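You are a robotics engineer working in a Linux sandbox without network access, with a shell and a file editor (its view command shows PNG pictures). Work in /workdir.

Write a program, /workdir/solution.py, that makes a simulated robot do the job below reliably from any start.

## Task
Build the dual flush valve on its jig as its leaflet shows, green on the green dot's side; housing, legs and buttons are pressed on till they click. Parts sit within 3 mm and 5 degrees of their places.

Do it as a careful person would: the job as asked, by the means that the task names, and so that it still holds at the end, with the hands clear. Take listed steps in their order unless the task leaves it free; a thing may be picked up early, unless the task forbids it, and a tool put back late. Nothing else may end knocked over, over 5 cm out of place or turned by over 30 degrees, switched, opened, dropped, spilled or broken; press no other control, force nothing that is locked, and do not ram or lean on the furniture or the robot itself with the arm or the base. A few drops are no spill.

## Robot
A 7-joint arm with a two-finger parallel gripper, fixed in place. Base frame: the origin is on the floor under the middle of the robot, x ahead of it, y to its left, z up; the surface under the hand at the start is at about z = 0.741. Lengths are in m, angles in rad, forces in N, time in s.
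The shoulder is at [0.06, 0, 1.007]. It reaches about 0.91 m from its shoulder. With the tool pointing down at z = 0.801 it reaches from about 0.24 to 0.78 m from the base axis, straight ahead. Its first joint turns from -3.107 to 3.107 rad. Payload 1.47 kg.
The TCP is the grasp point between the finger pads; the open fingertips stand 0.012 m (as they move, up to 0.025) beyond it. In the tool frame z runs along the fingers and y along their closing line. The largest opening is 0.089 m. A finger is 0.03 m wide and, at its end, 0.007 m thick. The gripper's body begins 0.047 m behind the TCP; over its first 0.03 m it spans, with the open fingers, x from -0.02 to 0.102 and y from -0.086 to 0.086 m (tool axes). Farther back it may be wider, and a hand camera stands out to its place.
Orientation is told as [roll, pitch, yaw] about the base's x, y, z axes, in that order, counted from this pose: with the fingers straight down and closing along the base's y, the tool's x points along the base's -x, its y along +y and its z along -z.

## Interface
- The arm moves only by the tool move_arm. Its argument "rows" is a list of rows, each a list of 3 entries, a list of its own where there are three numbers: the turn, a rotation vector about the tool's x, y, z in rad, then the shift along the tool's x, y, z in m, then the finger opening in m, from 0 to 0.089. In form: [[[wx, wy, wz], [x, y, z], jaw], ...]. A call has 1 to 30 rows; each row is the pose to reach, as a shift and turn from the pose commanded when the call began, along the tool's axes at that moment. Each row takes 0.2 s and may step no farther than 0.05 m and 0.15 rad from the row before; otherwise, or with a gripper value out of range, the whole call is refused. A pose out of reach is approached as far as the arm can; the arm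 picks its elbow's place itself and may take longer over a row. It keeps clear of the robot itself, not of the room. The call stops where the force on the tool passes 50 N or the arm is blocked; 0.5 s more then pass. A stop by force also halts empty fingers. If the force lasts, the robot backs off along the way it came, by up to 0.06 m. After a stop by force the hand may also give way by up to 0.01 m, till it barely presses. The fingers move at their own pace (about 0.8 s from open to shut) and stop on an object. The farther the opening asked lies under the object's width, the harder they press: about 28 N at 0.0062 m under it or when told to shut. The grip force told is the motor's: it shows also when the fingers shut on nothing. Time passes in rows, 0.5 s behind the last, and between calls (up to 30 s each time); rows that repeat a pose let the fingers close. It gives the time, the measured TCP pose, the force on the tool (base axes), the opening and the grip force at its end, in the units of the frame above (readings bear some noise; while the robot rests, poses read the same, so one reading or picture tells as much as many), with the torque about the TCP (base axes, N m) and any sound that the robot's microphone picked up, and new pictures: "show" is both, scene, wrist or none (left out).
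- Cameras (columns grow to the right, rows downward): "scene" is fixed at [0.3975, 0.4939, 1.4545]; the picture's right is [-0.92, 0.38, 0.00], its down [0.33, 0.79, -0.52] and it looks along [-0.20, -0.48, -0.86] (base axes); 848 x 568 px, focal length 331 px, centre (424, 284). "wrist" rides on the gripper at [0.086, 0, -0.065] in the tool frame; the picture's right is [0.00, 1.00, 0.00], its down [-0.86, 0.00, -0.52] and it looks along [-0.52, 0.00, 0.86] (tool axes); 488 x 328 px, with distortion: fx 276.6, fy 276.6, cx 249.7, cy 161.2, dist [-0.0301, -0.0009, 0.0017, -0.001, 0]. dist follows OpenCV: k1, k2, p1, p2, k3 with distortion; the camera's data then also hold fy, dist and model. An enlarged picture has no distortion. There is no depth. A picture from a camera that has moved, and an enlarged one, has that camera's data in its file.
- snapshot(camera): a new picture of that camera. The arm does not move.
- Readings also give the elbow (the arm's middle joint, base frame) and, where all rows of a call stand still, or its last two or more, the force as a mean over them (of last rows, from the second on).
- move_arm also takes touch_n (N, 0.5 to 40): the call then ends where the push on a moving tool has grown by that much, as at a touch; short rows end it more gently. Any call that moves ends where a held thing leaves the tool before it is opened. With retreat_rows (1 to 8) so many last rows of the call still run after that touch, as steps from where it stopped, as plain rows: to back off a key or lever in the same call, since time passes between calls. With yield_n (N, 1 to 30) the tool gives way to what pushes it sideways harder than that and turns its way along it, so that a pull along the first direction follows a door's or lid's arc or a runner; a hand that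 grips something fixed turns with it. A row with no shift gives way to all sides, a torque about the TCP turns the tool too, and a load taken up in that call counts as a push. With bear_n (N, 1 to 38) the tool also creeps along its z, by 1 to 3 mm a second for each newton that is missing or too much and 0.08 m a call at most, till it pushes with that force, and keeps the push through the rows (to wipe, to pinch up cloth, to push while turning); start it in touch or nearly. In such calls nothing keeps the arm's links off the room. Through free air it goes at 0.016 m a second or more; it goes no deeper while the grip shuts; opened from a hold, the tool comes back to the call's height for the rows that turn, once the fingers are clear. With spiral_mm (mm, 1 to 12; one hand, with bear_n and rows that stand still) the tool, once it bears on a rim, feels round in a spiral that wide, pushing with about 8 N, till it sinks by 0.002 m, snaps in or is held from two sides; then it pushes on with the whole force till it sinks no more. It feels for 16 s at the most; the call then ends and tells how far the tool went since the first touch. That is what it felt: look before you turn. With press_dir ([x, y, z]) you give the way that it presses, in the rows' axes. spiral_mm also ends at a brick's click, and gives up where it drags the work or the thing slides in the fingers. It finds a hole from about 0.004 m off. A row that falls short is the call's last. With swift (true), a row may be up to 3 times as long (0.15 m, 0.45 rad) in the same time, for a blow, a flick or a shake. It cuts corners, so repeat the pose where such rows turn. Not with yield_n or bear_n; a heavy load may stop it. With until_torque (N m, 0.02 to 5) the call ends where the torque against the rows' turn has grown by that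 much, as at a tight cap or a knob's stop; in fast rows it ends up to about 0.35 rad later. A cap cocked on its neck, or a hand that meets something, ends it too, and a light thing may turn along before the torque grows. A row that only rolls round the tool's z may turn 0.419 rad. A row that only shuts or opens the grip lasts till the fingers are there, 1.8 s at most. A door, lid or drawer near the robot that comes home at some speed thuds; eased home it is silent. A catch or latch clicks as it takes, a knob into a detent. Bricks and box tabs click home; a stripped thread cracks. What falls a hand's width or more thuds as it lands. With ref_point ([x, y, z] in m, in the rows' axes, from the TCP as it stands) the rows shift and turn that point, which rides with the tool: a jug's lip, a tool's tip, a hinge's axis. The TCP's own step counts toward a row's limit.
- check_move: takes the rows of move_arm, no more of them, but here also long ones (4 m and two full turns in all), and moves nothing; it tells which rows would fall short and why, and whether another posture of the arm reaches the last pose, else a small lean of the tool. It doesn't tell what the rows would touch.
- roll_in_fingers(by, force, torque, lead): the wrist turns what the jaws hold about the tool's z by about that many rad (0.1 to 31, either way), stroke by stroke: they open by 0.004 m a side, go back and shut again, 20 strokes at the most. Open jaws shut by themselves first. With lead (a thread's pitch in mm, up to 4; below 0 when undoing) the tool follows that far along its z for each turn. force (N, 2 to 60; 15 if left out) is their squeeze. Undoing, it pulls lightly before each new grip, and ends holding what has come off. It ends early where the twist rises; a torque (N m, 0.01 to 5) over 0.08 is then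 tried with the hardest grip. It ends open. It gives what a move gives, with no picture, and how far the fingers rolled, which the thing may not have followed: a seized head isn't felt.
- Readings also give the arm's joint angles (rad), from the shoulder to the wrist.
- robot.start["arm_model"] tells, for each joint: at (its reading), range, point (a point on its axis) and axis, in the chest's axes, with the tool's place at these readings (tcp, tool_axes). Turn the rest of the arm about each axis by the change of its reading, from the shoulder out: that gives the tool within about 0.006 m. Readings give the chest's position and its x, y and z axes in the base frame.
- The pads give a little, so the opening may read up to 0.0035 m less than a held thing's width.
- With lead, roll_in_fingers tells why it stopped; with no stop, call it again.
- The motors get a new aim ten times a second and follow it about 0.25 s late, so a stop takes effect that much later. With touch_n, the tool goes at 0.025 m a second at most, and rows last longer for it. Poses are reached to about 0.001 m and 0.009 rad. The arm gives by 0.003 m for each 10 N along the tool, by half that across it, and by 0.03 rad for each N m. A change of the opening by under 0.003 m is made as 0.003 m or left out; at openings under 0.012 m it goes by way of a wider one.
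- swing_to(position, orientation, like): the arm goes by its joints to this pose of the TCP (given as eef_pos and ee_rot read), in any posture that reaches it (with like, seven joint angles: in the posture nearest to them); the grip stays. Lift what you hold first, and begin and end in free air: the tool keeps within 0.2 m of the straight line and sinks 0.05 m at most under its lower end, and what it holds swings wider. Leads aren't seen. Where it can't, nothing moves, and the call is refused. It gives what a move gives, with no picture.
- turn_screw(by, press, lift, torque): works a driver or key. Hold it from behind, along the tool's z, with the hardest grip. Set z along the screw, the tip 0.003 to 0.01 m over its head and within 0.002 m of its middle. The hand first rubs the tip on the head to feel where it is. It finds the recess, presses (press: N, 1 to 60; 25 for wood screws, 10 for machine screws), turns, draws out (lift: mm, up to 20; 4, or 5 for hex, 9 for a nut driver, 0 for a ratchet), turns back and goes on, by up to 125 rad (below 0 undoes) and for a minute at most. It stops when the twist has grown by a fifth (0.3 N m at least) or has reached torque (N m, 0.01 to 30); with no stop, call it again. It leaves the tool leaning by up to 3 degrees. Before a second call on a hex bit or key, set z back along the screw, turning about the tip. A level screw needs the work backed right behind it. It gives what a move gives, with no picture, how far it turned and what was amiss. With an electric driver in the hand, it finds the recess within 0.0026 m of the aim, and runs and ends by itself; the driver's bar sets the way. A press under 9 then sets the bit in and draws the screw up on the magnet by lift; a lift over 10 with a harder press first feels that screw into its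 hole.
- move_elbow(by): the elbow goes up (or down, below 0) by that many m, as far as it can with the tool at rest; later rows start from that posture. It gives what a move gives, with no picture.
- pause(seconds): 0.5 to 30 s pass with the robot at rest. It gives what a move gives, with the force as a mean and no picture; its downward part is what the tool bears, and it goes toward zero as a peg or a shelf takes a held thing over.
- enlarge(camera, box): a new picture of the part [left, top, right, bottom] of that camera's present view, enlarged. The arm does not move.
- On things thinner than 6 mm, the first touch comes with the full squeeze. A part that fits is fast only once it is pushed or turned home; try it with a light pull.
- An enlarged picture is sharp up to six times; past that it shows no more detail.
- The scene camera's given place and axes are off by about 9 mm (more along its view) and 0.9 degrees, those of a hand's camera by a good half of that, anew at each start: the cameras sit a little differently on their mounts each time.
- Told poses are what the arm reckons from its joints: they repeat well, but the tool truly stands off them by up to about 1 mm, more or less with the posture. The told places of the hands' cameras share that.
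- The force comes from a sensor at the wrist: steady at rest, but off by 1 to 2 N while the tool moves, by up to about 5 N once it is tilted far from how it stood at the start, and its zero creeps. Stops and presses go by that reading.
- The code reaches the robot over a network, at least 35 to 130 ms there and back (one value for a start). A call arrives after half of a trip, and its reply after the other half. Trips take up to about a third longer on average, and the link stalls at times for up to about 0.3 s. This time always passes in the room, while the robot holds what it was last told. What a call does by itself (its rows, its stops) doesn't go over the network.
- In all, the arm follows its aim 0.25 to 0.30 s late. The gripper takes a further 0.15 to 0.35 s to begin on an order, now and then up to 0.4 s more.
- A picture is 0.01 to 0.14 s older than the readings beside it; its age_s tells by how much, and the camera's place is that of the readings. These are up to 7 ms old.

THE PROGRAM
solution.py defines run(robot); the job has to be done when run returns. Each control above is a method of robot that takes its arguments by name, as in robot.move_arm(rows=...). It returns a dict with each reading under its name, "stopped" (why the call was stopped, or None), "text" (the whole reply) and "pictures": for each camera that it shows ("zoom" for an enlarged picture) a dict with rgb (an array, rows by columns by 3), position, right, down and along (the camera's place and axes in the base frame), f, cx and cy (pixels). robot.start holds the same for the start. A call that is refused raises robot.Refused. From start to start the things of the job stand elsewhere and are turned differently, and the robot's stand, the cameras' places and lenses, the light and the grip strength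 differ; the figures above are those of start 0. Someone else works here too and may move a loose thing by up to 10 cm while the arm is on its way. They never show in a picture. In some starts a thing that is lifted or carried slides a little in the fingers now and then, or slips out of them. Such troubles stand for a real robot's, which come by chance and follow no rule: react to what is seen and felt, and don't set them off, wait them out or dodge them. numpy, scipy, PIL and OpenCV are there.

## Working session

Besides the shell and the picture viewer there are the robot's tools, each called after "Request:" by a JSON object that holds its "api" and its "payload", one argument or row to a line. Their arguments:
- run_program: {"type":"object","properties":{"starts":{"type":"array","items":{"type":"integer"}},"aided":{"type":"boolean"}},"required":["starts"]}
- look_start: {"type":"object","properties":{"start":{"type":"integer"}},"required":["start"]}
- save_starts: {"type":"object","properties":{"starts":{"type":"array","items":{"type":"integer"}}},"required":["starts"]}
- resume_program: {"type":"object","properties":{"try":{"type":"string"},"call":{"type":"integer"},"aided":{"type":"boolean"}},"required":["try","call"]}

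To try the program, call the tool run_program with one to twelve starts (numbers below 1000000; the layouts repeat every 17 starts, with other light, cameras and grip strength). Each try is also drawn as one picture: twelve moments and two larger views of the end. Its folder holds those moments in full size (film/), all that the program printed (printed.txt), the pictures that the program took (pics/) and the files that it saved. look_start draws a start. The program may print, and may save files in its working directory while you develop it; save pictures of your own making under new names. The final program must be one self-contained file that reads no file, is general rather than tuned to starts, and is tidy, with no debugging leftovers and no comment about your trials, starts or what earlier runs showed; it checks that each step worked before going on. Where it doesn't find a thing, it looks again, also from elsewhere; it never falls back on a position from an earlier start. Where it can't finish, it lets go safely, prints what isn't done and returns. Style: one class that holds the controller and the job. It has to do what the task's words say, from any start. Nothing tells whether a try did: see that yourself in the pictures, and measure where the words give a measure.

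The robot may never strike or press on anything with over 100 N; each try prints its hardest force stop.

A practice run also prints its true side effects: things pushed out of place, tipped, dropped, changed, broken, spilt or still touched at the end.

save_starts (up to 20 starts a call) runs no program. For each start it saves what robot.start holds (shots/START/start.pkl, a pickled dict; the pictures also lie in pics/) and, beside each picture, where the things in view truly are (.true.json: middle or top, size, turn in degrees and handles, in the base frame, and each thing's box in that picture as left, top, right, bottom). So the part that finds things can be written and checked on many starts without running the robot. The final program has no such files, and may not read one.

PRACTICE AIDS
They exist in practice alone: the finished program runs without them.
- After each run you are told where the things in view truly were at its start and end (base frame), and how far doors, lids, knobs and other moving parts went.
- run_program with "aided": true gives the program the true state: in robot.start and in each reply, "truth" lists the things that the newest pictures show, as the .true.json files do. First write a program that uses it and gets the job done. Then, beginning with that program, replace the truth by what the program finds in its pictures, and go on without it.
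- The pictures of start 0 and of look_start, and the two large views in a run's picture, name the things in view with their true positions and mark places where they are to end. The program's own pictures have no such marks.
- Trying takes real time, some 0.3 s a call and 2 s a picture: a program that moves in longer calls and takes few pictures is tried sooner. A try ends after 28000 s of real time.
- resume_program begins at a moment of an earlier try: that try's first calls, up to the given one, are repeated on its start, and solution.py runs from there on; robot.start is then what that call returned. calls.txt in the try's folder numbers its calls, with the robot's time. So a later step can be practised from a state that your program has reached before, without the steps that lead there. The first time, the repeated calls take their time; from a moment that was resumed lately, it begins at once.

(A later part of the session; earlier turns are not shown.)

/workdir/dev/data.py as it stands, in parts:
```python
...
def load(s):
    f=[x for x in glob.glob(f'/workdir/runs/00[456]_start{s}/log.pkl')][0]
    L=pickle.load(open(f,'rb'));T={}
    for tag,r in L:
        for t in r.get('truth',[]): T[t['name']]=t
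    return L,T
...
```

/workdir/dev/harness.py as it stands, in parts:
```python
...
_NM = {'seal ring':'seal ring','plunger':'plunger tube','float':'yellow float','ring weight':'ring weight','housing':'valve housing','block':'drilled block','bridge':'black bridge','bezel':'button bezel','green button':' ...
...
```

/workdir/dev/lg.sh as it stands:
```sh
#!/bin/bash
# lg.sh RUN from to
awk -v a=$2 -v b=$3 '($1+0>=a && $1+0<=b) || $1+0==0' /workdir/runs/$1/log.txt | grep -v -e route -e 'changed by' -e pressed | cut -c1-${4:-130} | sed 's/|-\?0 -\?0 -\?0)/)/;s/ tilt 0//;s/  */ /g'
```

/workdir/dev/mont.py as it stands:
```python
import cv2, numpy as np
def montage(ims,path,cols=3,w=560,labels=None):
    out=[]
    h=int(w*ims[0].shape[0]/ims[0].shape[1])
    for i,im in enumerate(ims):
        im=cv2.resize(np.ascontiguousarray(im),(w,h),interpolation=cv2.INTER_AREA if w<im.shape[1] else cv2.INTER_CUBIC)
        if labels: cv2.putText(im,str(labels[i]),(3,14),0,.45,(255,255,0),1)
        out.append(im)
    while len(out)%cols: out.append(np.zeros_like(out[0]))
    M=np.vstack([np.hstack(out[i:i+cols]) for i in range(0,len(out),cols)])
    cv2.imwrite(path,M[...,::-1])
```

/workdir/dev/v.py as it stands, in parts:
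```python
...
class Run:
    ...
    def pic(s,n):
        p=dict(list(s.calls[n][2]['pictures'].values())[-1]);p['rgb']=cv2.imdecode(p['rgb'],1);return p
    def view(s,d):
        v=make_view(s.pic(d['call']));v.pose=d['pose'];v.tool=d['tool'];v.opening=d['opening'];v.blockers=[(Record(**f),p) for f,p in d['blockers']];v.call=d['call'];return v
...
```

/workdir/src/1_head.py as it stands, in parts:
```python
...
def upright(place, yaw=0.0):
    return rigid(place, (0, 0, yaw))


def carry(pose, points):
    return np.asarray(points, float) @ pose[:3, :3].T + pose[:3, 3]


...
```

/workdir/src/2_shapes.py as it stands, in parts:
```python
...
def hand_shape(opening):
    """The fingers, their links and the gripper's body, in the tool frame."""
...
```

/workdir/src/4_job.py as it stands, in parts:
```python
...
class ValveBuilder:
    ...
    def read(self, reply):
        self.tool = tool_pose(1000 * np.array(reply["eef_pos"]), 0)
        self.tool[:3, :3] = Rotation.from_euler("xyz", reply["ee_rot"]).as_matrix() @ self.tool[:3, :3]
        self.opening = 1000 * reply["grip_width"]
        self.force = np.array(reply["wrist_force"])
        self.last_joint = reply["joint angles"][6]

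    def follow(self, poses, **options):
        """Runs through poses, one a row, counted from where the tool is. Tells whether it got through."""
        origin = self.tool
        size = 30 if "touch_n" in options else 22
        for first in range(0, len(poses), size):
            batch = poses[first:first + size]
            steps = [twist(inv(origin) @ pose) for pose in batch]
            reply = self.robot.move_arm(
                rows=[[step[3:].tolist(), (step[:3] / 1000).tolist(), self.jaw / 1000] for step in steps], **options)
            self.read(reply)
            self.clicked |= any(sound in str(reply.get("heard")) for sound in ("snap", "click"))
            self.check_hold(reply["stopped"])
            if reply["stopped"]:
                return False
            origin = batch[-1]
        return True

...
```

Request:
{"api": "run_program", "payload": {
  "starts": [1,2,5,7,10,11],
  "aided": true
}}

```text
start 1: the program ran to its end; ended at 501 s after 354 calls; force stops 0; side effects: none; picture: runs/013_start1/film.png
truly, at the start (base frame, m): seal ring middle [0.256, 0.439, 0.748], turned 172.0 degrees; plunger tube middle [0.098, 0.585, 0.787], turned 162.0 degrees; yellow float middle [0.216, 0.653, 0.759], turned 2.0 degrees; ring weight middle [0.396, 0.355, 0.75], turned -111.0 degrees; black bridge middle [0.488, 0.211, 0.752], turned 13.0 degrees; green push rod middle [0.607, 0.273, 0.786], turned -54.0 degrees; blue push rod middle [0.634, 0.235, 0.786], turned -54.0 degrees; button bezel middle [0.314, 0.311, 0.751], turned -13.0 degrees; valve housing middle [0.305, 0.568, 0.777], turned 33.0 degrees; bridge leg middle [0.554, 0.348, 0.812], turned -54.0 degrees; bridge leg middle [0.581, 0.31, 0.812], turned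 -54.0 degrees; large flush button middle [0.785, 0.343, 0.756], turned 123.0 degrees; small flush button middle [0.59, 0.402, 0.756], turned -73.0 degrees; drilled block middle [0.594, 0.291, 0.756], turned -54.0 degrees
truly, at the end (base frame, m): seal ring middle [0.306, 0.468, 0.748], turned 150.0 degrees; plunger tube middle [0.248, 0.511, 0.76], turned 58.0 degrees; yellow float middle [0.364, 0.518, 0.765], turned 28.0 degrees; ring weight middle [0.453, 0.331, 0.761], turned 122.0 degrees; black bridge middle [0.35, 0.385, 0.752], turned -73.0 degrees; green push rod middle [0.557, 0.246, 0.748], turned 130.0 degrees; blue push rod middle [0.61, 0.359, 0.747], turned 176.0 degrees; button bezel middle [0.41, 0.38, 0.751], turned -38.0 degrees; valve housing middle [0.239, 0.626, 0.772], turned 49.0 degrees; bridge leg middle [0.507, 0.348, 0.752], turned 129.0 degrees; bridge leg middle [0.469, 0.332, 0.764], turned 29.0 degrees; large flush button middle [0.514, 0.384, 0.758], turned -87.0 degrees; small flush button middle [0.481, 0.352, 0.754], turned -134.0 degrees; drilled block middle [0.594, 0.291, 0.756], turned -54.0 degrees; valve base middle [0.452, 0.468, 0.784], turned -43.0 degrees; valve insert middle [0.757, 0.096, 0.767], turned -43.0 degrees
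truly, parts that move: bench vice screw bar turns from 0 (shut) to 200 (open) degrees: 0 at the start, 0 to 0 on the way, 0 at the end; bench vice jaw slides from 0 (shut) to 80 (open) mm: 0 at the start, 0 to 0 on the way, 0 at the end; brown spares box right front ear turns from 90 (shut) to 0 (open) degrees: -0 at the start, -0 to -0 on the way, -0 at the end; brown spares box right side turns from 90 (shut) to 0 (open) degrees: -0 at the start, -0 to -0 on the way, -0 at the end; brown spares box wall top turns from 90 (shut) to 0 (open) degrees: -0 at the start, -0 to -0 on the way, -0 at the end; brown spares box inner wall turns from 90 (shut) to 0 (open) degrees: 0 at the start, 0 to 0 on the way, 0 at the end; brown spares box right back ear turns from 90 (shut) to 0 (open) degrees: 0 at the start, 0 to 0 on the way, 0 at the end

start 2: the program ran to its end; ended at 487 s after 302 calls; force stops 0; side effects: none; picture: runs/013_start2/film.png
truly, at the start (base frame, m): seal ring middle [0.204, 0.457, 0.735], turned -168.0 degrees; plunger tube middle [0.341, 0.632, 0.773], turned -173.0 degrees; yellow float middle [0.292, 0.536, 0.746], turned 168.0 degrees; ring weight middle [0.398, 0.29, 0.737], turned 7.0 degrees; black bridge middle [0.683, 0.437, 0.739], turned 146.0 degrees; green push rod middle [0.634, 0.309, 0.772], turned -43.0 degrees; blue push rod middle [0.667, 0.278, 0.772], turned -43.0 degrees; button bezel middle [0.324, 0.397, 0.737], turned -29.0 degrees; valve housing middle [0.217, 0.682, 0.763], turned -28.0 degrees; bridge leg middle [0.567, 0.372, 0.799], turned -43.0 degrees; bridge leg middle [0.6, 0.341, 0.799], turned -43.0 degrees; large flush button middle [0.536, 0.219, 0.743], turned 53.0 degrees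; small flush button middle [0.332, 0.314, 0.743], turned 109.0 degrees; drilled block middle [0.617, 0.325, 0.742], turned -43.0 degrees; valve base middle [0.429, 0.488, 0.771], turned -41.0 degrees
truly, at the end (base frame, m): seal ring middle [0.303, 0.381, 0.746], turned 62.0 degrees; plunger tube middle [0.218, 0.773, 0.747], turned -134.0 degrees; yellow float middle [0.398, 0.396, 0.746], turned 158.0 degrees; ring weight middle [0.485, 0.184, 0.737], turned 92.0 degrees; black bridge middle [0.541, 0.342, 0.749], turned 138.0 degrees; green push rod middle [0.56, 0.21, 0.742], turned 44.0 degrees; blue push rod middle [0.727, 0.197, 0.734], turned 31.0 degrees; button bezel middle [0.327, 0.395, 0.737], turned -25.0 degrees; valve housing middle [0.074, 0.521, 0.759], turned 79.0 degrees; bridge leg middle [0.349, 0.32, 0.739], turned -16.0 degrees; bridge leg middle [0.57, 0.229, 0.739], turned -110.0 degrees; large flush button middle [0.533, 0.215, 0.743], turned 51.0 degrees; small flush button middle [0.33, 0.315, 0.743], turned 107.0 degrees; valve base middle [0.429, 0.488, 0.771], turned -41.0 degrees; drilled block middle [0.617, 0.325, 0.742], turned -43.0 degrees; leaflet middle [0.474, 0.712, 0.864], turned -39.0 degrees
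truly, parts that move: bench vice screw bar turns from 0 (shut) to 200 (open) degrees: 0 at the start, 0 to 0 on the way, 0 at the end; bench vice jaw slides from 0 (shut) to 80 (open) mm: 0 at the start, 0 to 0 on the way, 0 at the end; brown spares box right front ear turns from 90 (shut) to 0 (open) degrees: -0 at the start, -0 to -0 on the way, 0 at the end; brown spares box right side turns from 90 (shut) to 0 (open) degrees: -0 at the start, -0 to -0 on the way, -0 at the end; brown spares box right back ear turns from 90 (shut) to 0 (open) degrees: 0 at the start, 0 to 0 on the way, 0 at the end; brown spares box right lid wing turns from 90 (shut) to 0 (open) degrees: 0 at the start, 0 to 0 on the way, 0 at the end; brown spares box inner wall turns from 90 (shut) to 0 (open) degrees: -0 at the start, -0 to -0 on the way, -0 at the end; brown spares box front wall turns from 90 (shut) to 0 (open) degrees: 0 at the start, 0 to 0 on the way, 0 at the end

start 5: the program ran to its end; ended at 536 s after 303 calls; force stops 0; side effects: none; picture: runs/013_start5/film.png
truly, at the start (base frame, m): seal ring middle [0.309, 0.291, 0.738], turned -146.0 degrees; plunger tube middle [0.259, 0.506, 0.776], turned -123.0 degrees; yellow float middle [0.261, 0.421, 0.749], turned -149.0 degrees; ring weight middle [0.362, 0.481, 0.74], turned -152.0 degrees; black bridge middle [0.374, 0.205, 0.742], turned 65.0 degrees; green push rod middle [0.67, 0.261, 0.775], turned -54.0 degrees; blue push rod middle [0.697, 0.224, 0.775], turned -54.0 degrees; button bezel middle [0.524, 0.137, 0.74], turned -70.0 degrees; valve housing middle [0.315, 0.571, 0.766], turned 88.0 degrees; bridge leg middle [0.616, 0.336, 0.802], turned -54.0 degrees; bridge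 leg middle [0.643, 0.299, 0.802], turned -54.0 degrees; large flush button middle [0.449, 0.071, 0.746], turned -33.0 degrees; small flush button middle [0.661, 0.151, 0.746], turned 33.0 degrees; valve base middle [0.44, 0.384, 0.774], turned -48.0 degrees; drilled block middle [0.657, 0.28, 0.745], turned -54.0 degrees; bench vice screw bar middle [0.713, 0.416, 0.9], turned to 0.0 degrees (shut 0.0, open 200.0)
truly, at the end (base frame, m): 
truly, parts that move: bench vice screw bar turns from 0 (shut) to 200 (open) degrees: 0 at the start, 0 to 0 on the way, 0 at the end; bench vice jaw slides from 0 (shut) to 80 (open) mm: 0 at the start, 0 to 0 on the way, 0 at the end; brown spares box right side turns from 90 (shut) to 0 (open) degrees: -0 at the start, -0 to -0 on the way, -0 at the end; brown spares box right back ear turns from 90 (shut) to 0 (open) degrees: 0 at the start, 0 to 0 on the way, 0 at the end

start 7: the program ran to its end; ended at 537 s after 326 calls; force stops 0; side effects: flush green rod on the floor; flush large button on the floor; flush bezel on the floor; picture: runs/013_start7/film.png
truly, at the start (base frame, m): seal ring middle [0.419, 0.292, 0.751], turned 8.0 degrees; plunger tube middle [0.258, 0.678, 0.79], turned 4.0 degrees; yellow float middle [0.313, 0.57, 0.762], turned 121.0 degrees; ring weight middle [0.435, 0.573, 0.753], turned -38.0 degrees; black bridge middle [0.544, 0.294, 0.755], turned -129.0 degrees; green push rod middle [0.697, 0.318, 0.789], turned -30.0 degrees; blue push rod middle [0.737, 0.295, 0.789], turned -30.0 degrees; button bezel middle [0.593, 0.19, 0.754], turned -27.0 degrees; valve housing middle [0.346, 0.474, 0.78], turned -31.0 degrees; bridge leg middle [0.617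, 0.364, 0.815], turned -30.0 degrees; bridge leg middle [0.657, 0.341, 0.815], turned -30.0 degrees; large flush button middle [0.68, 0.125, 0.759], turned -73.0 degrees; small flush button middle [0.645, 0.241, 0.759], turned 88.0 degrees
truly, at the end (base frame, m): plunger tube middle [0.507, 0.432, 0.838], turned -30.0 degrees; black bridge middle [0.362, 0.375, 0.755], turned -53.0 degrees; green push rod middle [0.678, -0.054, 0.011], turned 80.0 degrees; blue push rod middle [0.534, 0.323, 0.75], turned 138.0 degrees; button bezel middle [0.421, 0.507, 0.014], turned -137.0 degrees; valve housing middle [0.507, 0.432, 0.82], turned -51.0 degrees; bridge leg middle [0.477, 0.463, 0.85], turned -15.0 degrees; bridge leg middle [0.537, 0.401, 0.85], turned 164.0 degrees; large flush button middle [0.724, -0.077, 0.021], turned 94.0 degrees; small flush button middle [0.655, 0.185, 0.759], turned -124.0 degrees; valve insert middle [0.797, 0.048, 0.77], turned -45.0 degrees; flow meter middle [0.837, 0.088, 0.789], turned -45.0 degrees; valve insert middle [0.836, 0.009, 0.77], turned -45.0 degrees; flow meter middle [0.875, 0.048, 0.789], turned -45.0 degrees; drilled block middle [0.856, 0.029, 0.757], turned -45.0 degrees; drilled block middle [0.678, 0.33, 0.759], turned -30.0 degrees
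truly, parts that move: bench vice screw bar turns from 0 (shut) to 200 (open) degrees: 0 at the start, 0 to 0 on the way, 0 at the end; bench vice jaw slides from 0 (shut) to 80 (open) mm: 0 at the start, 0 to 0 on the way, 0 at the end; brown spares box right side turns from 90 (shut) to 0 (open) degrees: -0 at the start, -0 to -0 on the way, -0 at the end; brown spares box right back ear turns from 90 (shut) to 0 (open) degrees: 0 at the start, 0 to 0 on the way, 0 at the end; brown spares box right front ear turns from 90 (shut) to 0 (open) degrees: -0 at the start, -0 to -0 on the way, -0 at the end

start 10: the program ran to its end; ended at 538 s after 361 calls; force stops 0; side effects: flush housing on the floor; picture: runs/013_start10/film.png
truly, at the start (base frame, m): seal ring middle [0.45, 0.293, 0.752], turned -172.0 degrees; plunger tube middle [0.237, 0.488, 0.791], turned 115.0 degrees; yellow float middle [0.207, 0.374, 0.763], turned 141.0 degrees; ring weight middle [0.203, 0.549, 0.754], turned -6.0 degrees; black bridge middle [0.314, 0.261, 0.756], turned -53.0 degrees; green push rod middle [0.584, 0.29, 0.789], turned -87.0 degrees; blue push rod middle [0.587, 0.244, 0.789], turned -87.0 degrees; button bezel middle [0.36, 0.128, 0.754], turned -61.0 degrees; valve housing middle [0.066, 0.546, 0.78], turned 110.0 degrees; bridge leg middle [0.579, 0.381, 0.816], turned -87.0 degrees; bridge leg middle [0.582, 0.336, 0.816], turned -87.0 degrees; large flush button middle [0.454, 0.121, 0.76], turned 8.0 degrees; small flush button middle [0.416, 0.198, 0.76], turned -34.0 degrees; valve insert middle [0.609, -0.015, 0.771], turned -50.0 degrees; flow meter middle [0.652, 0.021, 0.789], turned -50.0 degrees; valve insert middle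 [0.644, -0.057, 0.771], turned -50.0 degrees
truly, at the end (base frame, m): seal ring middle [0.422, 0.284, 0.752], turned 102.0 degrees; plunger tube middle [0.296, 0.33, 0.763], turned 62.0 degrees; yellow float middle [0.208, 0.368, 0.763], turned 111.0 degrees; ring weight middle [0.243, 0.502, 0.754], turned -45.0 degrees; black bridge middle [0.286, 0.245, 0.756], turned -70.0 degrees; green push rod middle [0.371, 0.4, 0.805], turned -130.0 degrees; blue push rod middle [0.424, 0.307, 0.751], turned -82.0 degrees; button bezel middle [0.377, 0.253, 0.754], turned -87.0 degrees; bridge leg middle [0.308, 0.407, 0.796], turned -55.0 degrees; bridge leg middle [0.513, 0.109, 0.756], turned 63.0 degrees; large flush button middle [0.541, 0.12, 0.761], turned 101.0 degrees; small flush button middle [0.555, 0.216, 0.758], turned -21.0 degrees; flow meter middle [0.652, 0.021, 0.789], turned -50.0 degrees; valve insert middle [0.609, -0.015, 0.771], turned -50.0 degrees; flow meter middle [0.687, -0.021, 0.789], turned -50.0 degrees; valve insert middle [0.644, -0.057, 0.771], turned -50.0 degrees
truly, parts that move: bench vice screw bar turns from 0 (shut) to 200 (open) degrees: 0 at the start, 0 to 0 on the way, 0 at the end; bench vice jaw slides from 0 (shut) to 80 (open) mm: 0 at the start, 0 to 0 on the way, 0 at the end; brown spares box right side turns from 90 (shut) to 0 (open) degrees: -0 at the start, -0 to -0 on the way, -0 at the end; brown spares box right front ear turns from 90 (shut) to 0 (open) degrees: -0 at the start, -0 to -0 on the way, -0 at the end; brown spares box front wall turns from 90 (shut) to 0 (open) degrees: -0 at the start, -0 to -0 on the way, -0 at the end

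start 11: the program ran to its end; ended at 552 s after 353 calls; force stops 0; side effects: flush float on the floor; picture: runs/013_start11/film.png
truly, at the start (base frame, m): seal ring middle [0.342, 0.58, 0.751], turned 173.0 degrees; plunger tube middle [0.24, 0.497, 0.79], turned 132.0 degrees; yellow float middle [0.139, 0.512, 0.762], turned -35.0 degrees; ring weight middle [0.262, 0.405, 0.753], turned 140.0 degrees; black bridge middle [0.58, 0.087, 0.755], turned 159.0 degrees; green push rod middle [0.58, 0.285, 0.789], turned -73.0 degrees; blue push rod middle [0.593, 0.241, 0.789], turned -73.0 degrees; button bezel middle [0.373, 0.304, 0.754], turned 120.0 degrees; valve housing middle [0.195, 0.681, 0.78], turned 171.0 degrees; bridge leg middle [0.553, 0.373, 0.815], turned -73.0 degrees; bridge leg middle [0.566, 0.329, 0.815], turned -73.0 degrees; large flush button middle [0.47, 0.286, 0.759], turned -82.0 degrees; small flush button middle [0.767, 0.375, 0.759], turned 52.0 degrees; valve insert middle [0.696, 0.043, 0.77], turned -50.0 degrees; flow meter middle [0.739, 0.078, 0.789], turned -50.0 degrees; valve insert middle [0.732, 0.0, 0.77], turned -50.0 degrees
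truly, at the end (base frame, m): seal ring middle [0.283, 0.655, 0.751], turned 3.0 degrees; plunger tube middle [0.134, 0.606, 0.763], turned -135.0 degrees; ring weight middle [0.353, 0.413, 0.753], turned -106.0 degrees; black bridge middle [0.637, 0.048, 0.755], turned 113.0 degrees; green push rod middle [0.719, 0.276, 0.751], turned 172.0 degrees; blue push rod middle [0.612, 0.18, 0.75], turned 21.0 degrees; button bezel middle [0.374, 0.253, 0.784], turned -6.0 degrees; valve housing middle [0.231, 0.681, 0.78], turned -180.0 degrees; bridge leg middle [0.747, 0.321, 0.755], turned 1.0 degrees; bridge leg middle [0.734, 0.353, 0.755], turned -1.0 degrees; large flush button middle [0.512, 0.262, 0.759], turned -107.0 degrees; small flush button middle [0.452, 0.201, 0.757], turned -63.0 degrees; valve insert middle [0.696, 0.043, 0.77], turned -50.0 degrees; drilled block middle [0.573, 0.307, 0.759], turned -73.0 degrees; flow meter middle [0.739, 0.078, 0.789], turned -50.0 degrees; valve insert middle [0.732, 0.0, 0.77], turned -50.0 degrees
truly, parts that move: bench vice screw bar turns from 0 (shut) to 200 (open) degrees: 0 at the start, 0 to 0 on the way, 0 at the end; bench vice jaw slides from 0 (shut) to 80 (open) mm: 0 at the start, 0 to 0 on the way, 0 at the end; brown spares box right side turns from 90 (shut) to 0 (open) degrees: -0 at the start, -0 to -0 on the way, -0 at the end; brown spares box right front ear turns from 90 (shut) to 0 (open) degrees: -0 at the start, -0 to -0 on the way, -0 at the end; brown spares box front wall turns from 90 (shut) to 0 (open) degrees: -0 at the start, -0 to -0 on the way, -0 at the end; brown spares box inner wall turns from 90 (shut) to 0 (open) degrees: 0 at the start, 0 to 0 on the way, 0 at the end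; brown spares box wall top turns from 90 (shut) to 0 (open) degrees: -0 at the start, -0 to -0 on the way, -0 at the end
```

```bash
cd /workdir/dev; for d in ../runs/013_*; do echo $(basename $d): $(grep -e NOTE -e SETBACK -e Error $d/log.txt | sed 's/^[0-9]* NOTE//; s/\.//g; s/ from / /; s/ to /->/' | tr '\n' ';'); done
```

```text
013_start1: seal ring [-42 -53 137]->[-107 -100 4] 0; plunger [-41 -20 190]->[-178 -108 16] 97; float [1 -0 202]->[-124 -31 21] 90; ring weight [1 -0 190]->[12 -46 46] 180; housing [-158 -25 224]->[-264 -31 29] 90; first leg [71 -11 212]->[116 -14 60] 0; second leg [43 0 193]->[105 -4 45] 72; bridge [1 -0 220]->[-6 -114 24] 163; green rod [118 -18 273]->[137 -78 4] 90; blue rod [132 -18 272]->[189 29 3] 90; bezel [1 1 233]->[29 -93 7] 180; green button [60 16 246]->[103 -18 13] 90; blue button [124 39 245]->[100 -65 10] 90;
013_start10: seal ring [-0 -0 136]->[127 -15 4] 0; plunger [0 -0 191]->[13 -93 16] 97; float [-66 -103 203]->[-75 -126 15] 0; ring weight [-137 -8 191]->[-155 -13 6] 0; housing [2 -2 223]->[61 -828 -712] 90; first leg [-45 -1 194]->[-40 -20 48] 98; second leg [77 31 193]->[318 -51 7] 91; bridge [80 -116 218]->[74 -130 8] 0; green rod [-16 -0 274]->[5 20 57] 68; blue rod [60 15 273]->[110 1 3] 90; bezel [126 -98 234]->[124 -66 6] 0; green button [135 -50 244]->[329 -28 12] 90; blue button [102 -37 244]->[264 44 10] 90;
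013_start11: seal ring [-162 9 172]->[-261 12 5] 0; plunger [-163 -122 225]->[-317 -134 17] 97; float [-239 -192 185]->[-312 -234 -724] 0; ring weight [-80 -164 171]->[-28 -89 7] 180; housing [-335 -39 209]->[-312 -12 34] 0; first leg [132 39 247]->[293 156 9] 91; second leg [173 21 247]->[260 165 9] 91; bridge [367 -123 172]->[434 -103 8] 180; green rod [215 3 227]->[311 105 4] 90; blue rod [259 -14 227]->[316 -38 3] 90; bezel [68 -143 172]->[108 -175 37] 90; green button [145 -79 181]->[189 -63 12] 0; blue button [219 -35 181]->[198 -148 10] 90;
013_start2: seal ring [-149 -172 171]->[-23 -163 15] 141; plunger [-161 49 225]->[-346 75 16] 97; float [-123 -93 185]->[30 -99 22] 23; ring weight [107 -171 172]->[243 -191 5] 180; housing [-287 6 208]->[-288 -209 28] 90; first leg [180 5 248]->[51 -179 7] 91; second leg [203 -79 247]->[266 -67 8] 91; bridge [184 -27 173]->[181 -36 18] 90; green rod [249 -60 227]->[282 -121 11] 103; blue rod [316 -5 227]->[417 -22 3] 90;293 SETBACK the hand met something on its way->the bezel;298 SETBACK the hand met something on its way->the green button;302 SETBACK the hand met something on its way->the blue button;
013_start5: first leg [-43 -1 194]->[-147 -41 9] 91; second leg [43 0 193]->[228 -22 8] 91; bridge [74 -143 218]->[72 -140 8] 180; green rod [-18 0 272]->[126 73 4] 90; blue rod [84 21 273]->[141 14 3] 90;263 SETBACK the arm fell short of its goal; green button unseen; blue button unseen;
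013_start7: bridge [-0 0 219]->[-60 -143 8] 180; green rod [5 2 274]->[121 -26 4] 90; blue rod [16 -1 276]->[100 -17 3] 90; bezel [0 1 234]->[-112 -7 -733] 0; green button [26 -11 243]->[141 -40 14] 90; blue button [18 -1 246]->[281 -68 12] 0;
```

```bash
cd /workdir/dev; cat > roll.py <<'E'
from v import *
import core
def hist(run,names):
    r=Run(run);jig=[t for c in r.calls for t in c[2].get('truth',[]) if t['name']=='valve base'][0];J=upright(np.r_[jig['centre'][:2],jig['foot_top_z'][0]]*1e3,np.radians(jig['yaw']))
    for name in names:
        last=None;o=[]
        for n,c in enumerate(r.calls):
            for t in c[2].get('truth',[]):
                if t['name']==core._NM[name] and t['tilt']>30:
                    p=carry(inv(J),np.array(t['centre'])*1e3)
                    if last is None or norm(p-last)>2.5: o.append('%d@%.0fs(%.0f %.0f %.0f)'%(n,c[2].get('time_s',0),*p));last=p
        print(run,name,' '.join(o[:6]+o[6:][-4:]))
if __name__=='__main__':
    hist('013_start7',['green rod','green button','blue rod']);hist('013_start10',['green button','blue button','blue rod']);hist('013_start2',['housing','blue rod']);hist('013_start1',['housing','float','green rod','blue rod']);hist('013_start11',['blue button','green rod','float']);hist('011_start3',['housing']);hist('011_start1',['blue rod'])
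E
python3 roll.py; ./lg.sh 013_start5 250 300 | head -20; python3 - <<'E'
from v import *
r=Run('013_start5')
for n in range(255,266):
    c=r.calls[n]
    if c[0]=='move_arm': print(n,np.array(c[2]['joint angles']),c[2]['eef_pos'],c[2]['ee_rot'],c[2]['text'].split('time_s')[0][:200].replace('\n',' '))
E
```

```text
013_start7 green rod 213@383s(120 -28 4) 285@487s(180 -81 4) 286@488s(187 -90 4) 309@520s(255 -175 4) 310@521s(339 -308 -495) 311@526s(465 -223 -736)
013_start7 green button 285@487s(135 -37 14) 286@488s(139 -42 14) 309@520s(238 -158 14) 310@521s(315 -302 -244) 311@526s(513 -206 -726)
013_start7 blue rod 237@417s(98 -18 3) 285@487s(96 -58 3)
013_start10 green button 317@482s(287 -8 14) 318@484s(330 -30 13)
013_start10 blue button 344@522s(265 42 10)
013_start10 blue rod 267@419s(111 1 3)
013_start2 housing 142@232s(-306 7 187) 143@234s(-375 -60 28) 144@239s(-290 -208 28)
013_start2 blue rod 270@433s(285 4 194) 271@435s(416 -24 3)
013_start1 housing 139@210s(-264 -30 28)
013_start1 float 89@144s(-123 -30 21) 139@210s(-98 -23 21)
013_start1 green rod 237@348s(137 -79 4) 312@452s(194 -86 4) 313@454s(228 -91 4)
013_start1 blue rod 262@386s(179 22 17) 263@388s(190 28 3)
013_start11 blue button 336@533s(198 -149 10)
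013_start11 green rod 235@383s(244 -11 193) 236@385s(275 81 4) 237@390s(313 103 4)
013_start11 float 89@158s(-258 -188 166)
011_start3 housing 103@207s(-365 -9 30) 104@212s(-368 -5 28)
011_start1 blue rod 247@443s(117 -30 7) 248@448s(116 -30 3)
250 measure bezel s0.78 v1.00 d(1.59 -0.32 0.00|-0 -0 -4) T(1.6 -1.3 0.1)
252 gripped 38.00 28.00 [-0.2 -0.2 0.2] [-0.82 0.44 -0.71]
253 measure bezel s0.73 v0.82 d(-0.18 0.04 -0.00|0 0 -2) T(1.0 -1.0 0.1)
255 SOUND heard thud
263 SETBACK the arm fell short of its goal
263 == green button 0
263 grip plan [0.11 0. -1.68 50. 0. 14. 0. 0. 0. ]
266 measure green button s0.87 v1.00 d(0.20 0.21 0.00) T(0.9 -0.2 -0.4)
268 gripped 26.40 27.80 [-0.1 -0.3 0.2] [0.07 -0.82 -0.03]
269 measure green button s0.84 v0.89 d(-0.28 0.03 0.00) T(1.8 0.1 -0.4)
270 seat plan [-0.85 0. 50. ]
273 SOUND heard thud
284 NOTE green button unseen
284 == blue button 0
284 grip plan [0.08 0. 1.65 23.21 0. 14. 0. 0. 0. ]
286 measure blue button s0.93 v1.00 d(0.84 0.17 0.00) T(0.4 -0.2 -0.4)
288 gripped 19.60 27.60 [0. -0.2 0.5] [-0.28 0.33 -0.88]
289 measure blue button s0.92 v0.87 d(0.17 -0.16 0.00) T(0.8 0.1 -0.4)
290 seat plan [-0.83 3.14 50. ]
292 SOUND heard thud
255 [ 2.8  -0.41 -1.92  1.81 -0.41  1.21 -1.3 ] [0.4553, 0.3403, 0.9675] [0.0, -0.004, -0.834] 
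256 [ 2.8  -0.41 -1.92  1.81 -0.41  1.21 -1.31] [0.4551, 0.3402, 0.9676] [0.002, -0.002, -0.832] 
257 [ 2.87  0.67 -2.42  2.48  0.73  0.74 -0.53] [0.4354, 0.2272, 1.0347] [0.0, 0.537, -2.597] 
262 [ 3.06  0.75 -2.36  2.49  0.84  0.8  -0.61] [0.3531, 0.3205, 1.0335] [0.002, 0.546, -2.312] 
263 [ 3.06  0.75 -2.36  2.49  0.84  0.8  -0.61] [0.3534, 0.3203, 1.0337] [0.0, 0.546, -2.314] 
264 [ 2.33  0.49 -2.31  2.15  0.38  1.34  1.27] [0.4451, 0.0818, 1.034] [-0.019, -0.012, 1.742] 
265 [ 2.13 -0.2  -1.98  2.51 -0.35  0.58  1.94] [0.4487, 0.0703, 0.797] [0.002, 0.004, 1.641] 
```

```bash
cd /workdir/dev; python3 - <<'E'
from v import *
for run in ('013_start5','011_start6','012_start9','012_start4'):
    r=Run(run);Q=np.array([c[2]['joint angles'] for c in r.calls if c[0]=='move_arm']);print(run,Q[::len(Q)//24,2].round(1), 'max|q5| %.1f min q6 %.2f max|q7| %.2f'%(np.abs(Q[:,4]).max(),Q[:,5].min(),np.abs(Q[:,6]).max()))
r=Run('012_start16');Q=np.array([c[2]['joint angles'] for c in r.calls if c[0]=='move_arm']);print(Q[Q[:,5].argmin()])
E
cat > drops.py <<'E'
from v import *
import os
def drops(prefix='013'):
    for d in sorted(glob.glob(f'/workdir/runs/{prefix}*/drops.pkl')):
        run=d.split('/')[-2];r=None
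        for D in pickle.load(open(d,'rb')):
            if not D['zoom']: continue
            r=r or Run(run);D=Record(**D);D.run=r;D.tag=run[9:]+' '+D.name;D.c=np.array(D.truth['centre'])*1e3;D.tilt=D.truth['tilt']
            yield D
def vs(D,L): return [D.run.view({**d,'blockers':[(vars(hand_shape(d['opening'])),d['tool'])]}) for d in L]
if __name__=='__main__':
    ims=[];lab=[]
    for D in drops():
        if D.tag in sys.argv[1:]:
            for d in D.zoom: ims.append(D.run.pic(d['call'])['rgb'][:,80:408]);lab.append(f'{D.tag} {D.tilt}')
    montage(ims,'a.png',6,260,lab)
E
python3 drops.py '1 green button' '10 blue button' '1 bezel' '5 bridge' '1 housing' '1 float' '11 ring weight' '10 plunger' '5 first leg' '2 seal ring'
```

```text
013_start5 [ 0.1  0.7  0.6  0.5  0.6  0.4  0.3  0.7  0.7  0.7  0.7  0.5  0.7  0.5 -0.1 -0.3 -0.7 -0.7 -0.6 -2.3 -2.3 -2.4 -1.7 -2. ] max|q5| 1.1 min q6 0.31 max|q7| 2.61
011_start6 [1.  2.1 2.4 2.4 2.5 2.3 2.6 2.  2.4 2.3 2.2 2.4 2.4 2.3 2.3 1.5 1.5 1.2 1.2 0.8 0.9 0.4 0.2 0.2 0.2 0.2] max|q5| 0.8 min q6 0.40 max|q7| 2.36
012_start9 [ 0.   1.   0.8  0.   0.2  0.1  0.7  0.4  0.2  0.5  0.1  0.3 -0.   0.3  0.3  0.3  0.3  0.3  0.3 -0.1 -0.1 -0.1 -0.1 -0.1 -0.1 -0.1] max|q5| 0.7 min q6 0.31 max|q7| 2.37
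012_start4 [ 0.   0.2  0.3  0.3  0.3  0.1  0.1 -0.2 -0.1 -0.1 -0.1 -0.1 -0.1  0.2  0.2 -0.2 -0.1 -0.1 -0.2  0.2 -0.3  0.5  0.3 -0.  -0.2] max|q5| 0.3 min q6 0.35 max|q7| 2.42
[-0.41  0.07  0.94  2.7  -0.14  0.4   1.77]
```

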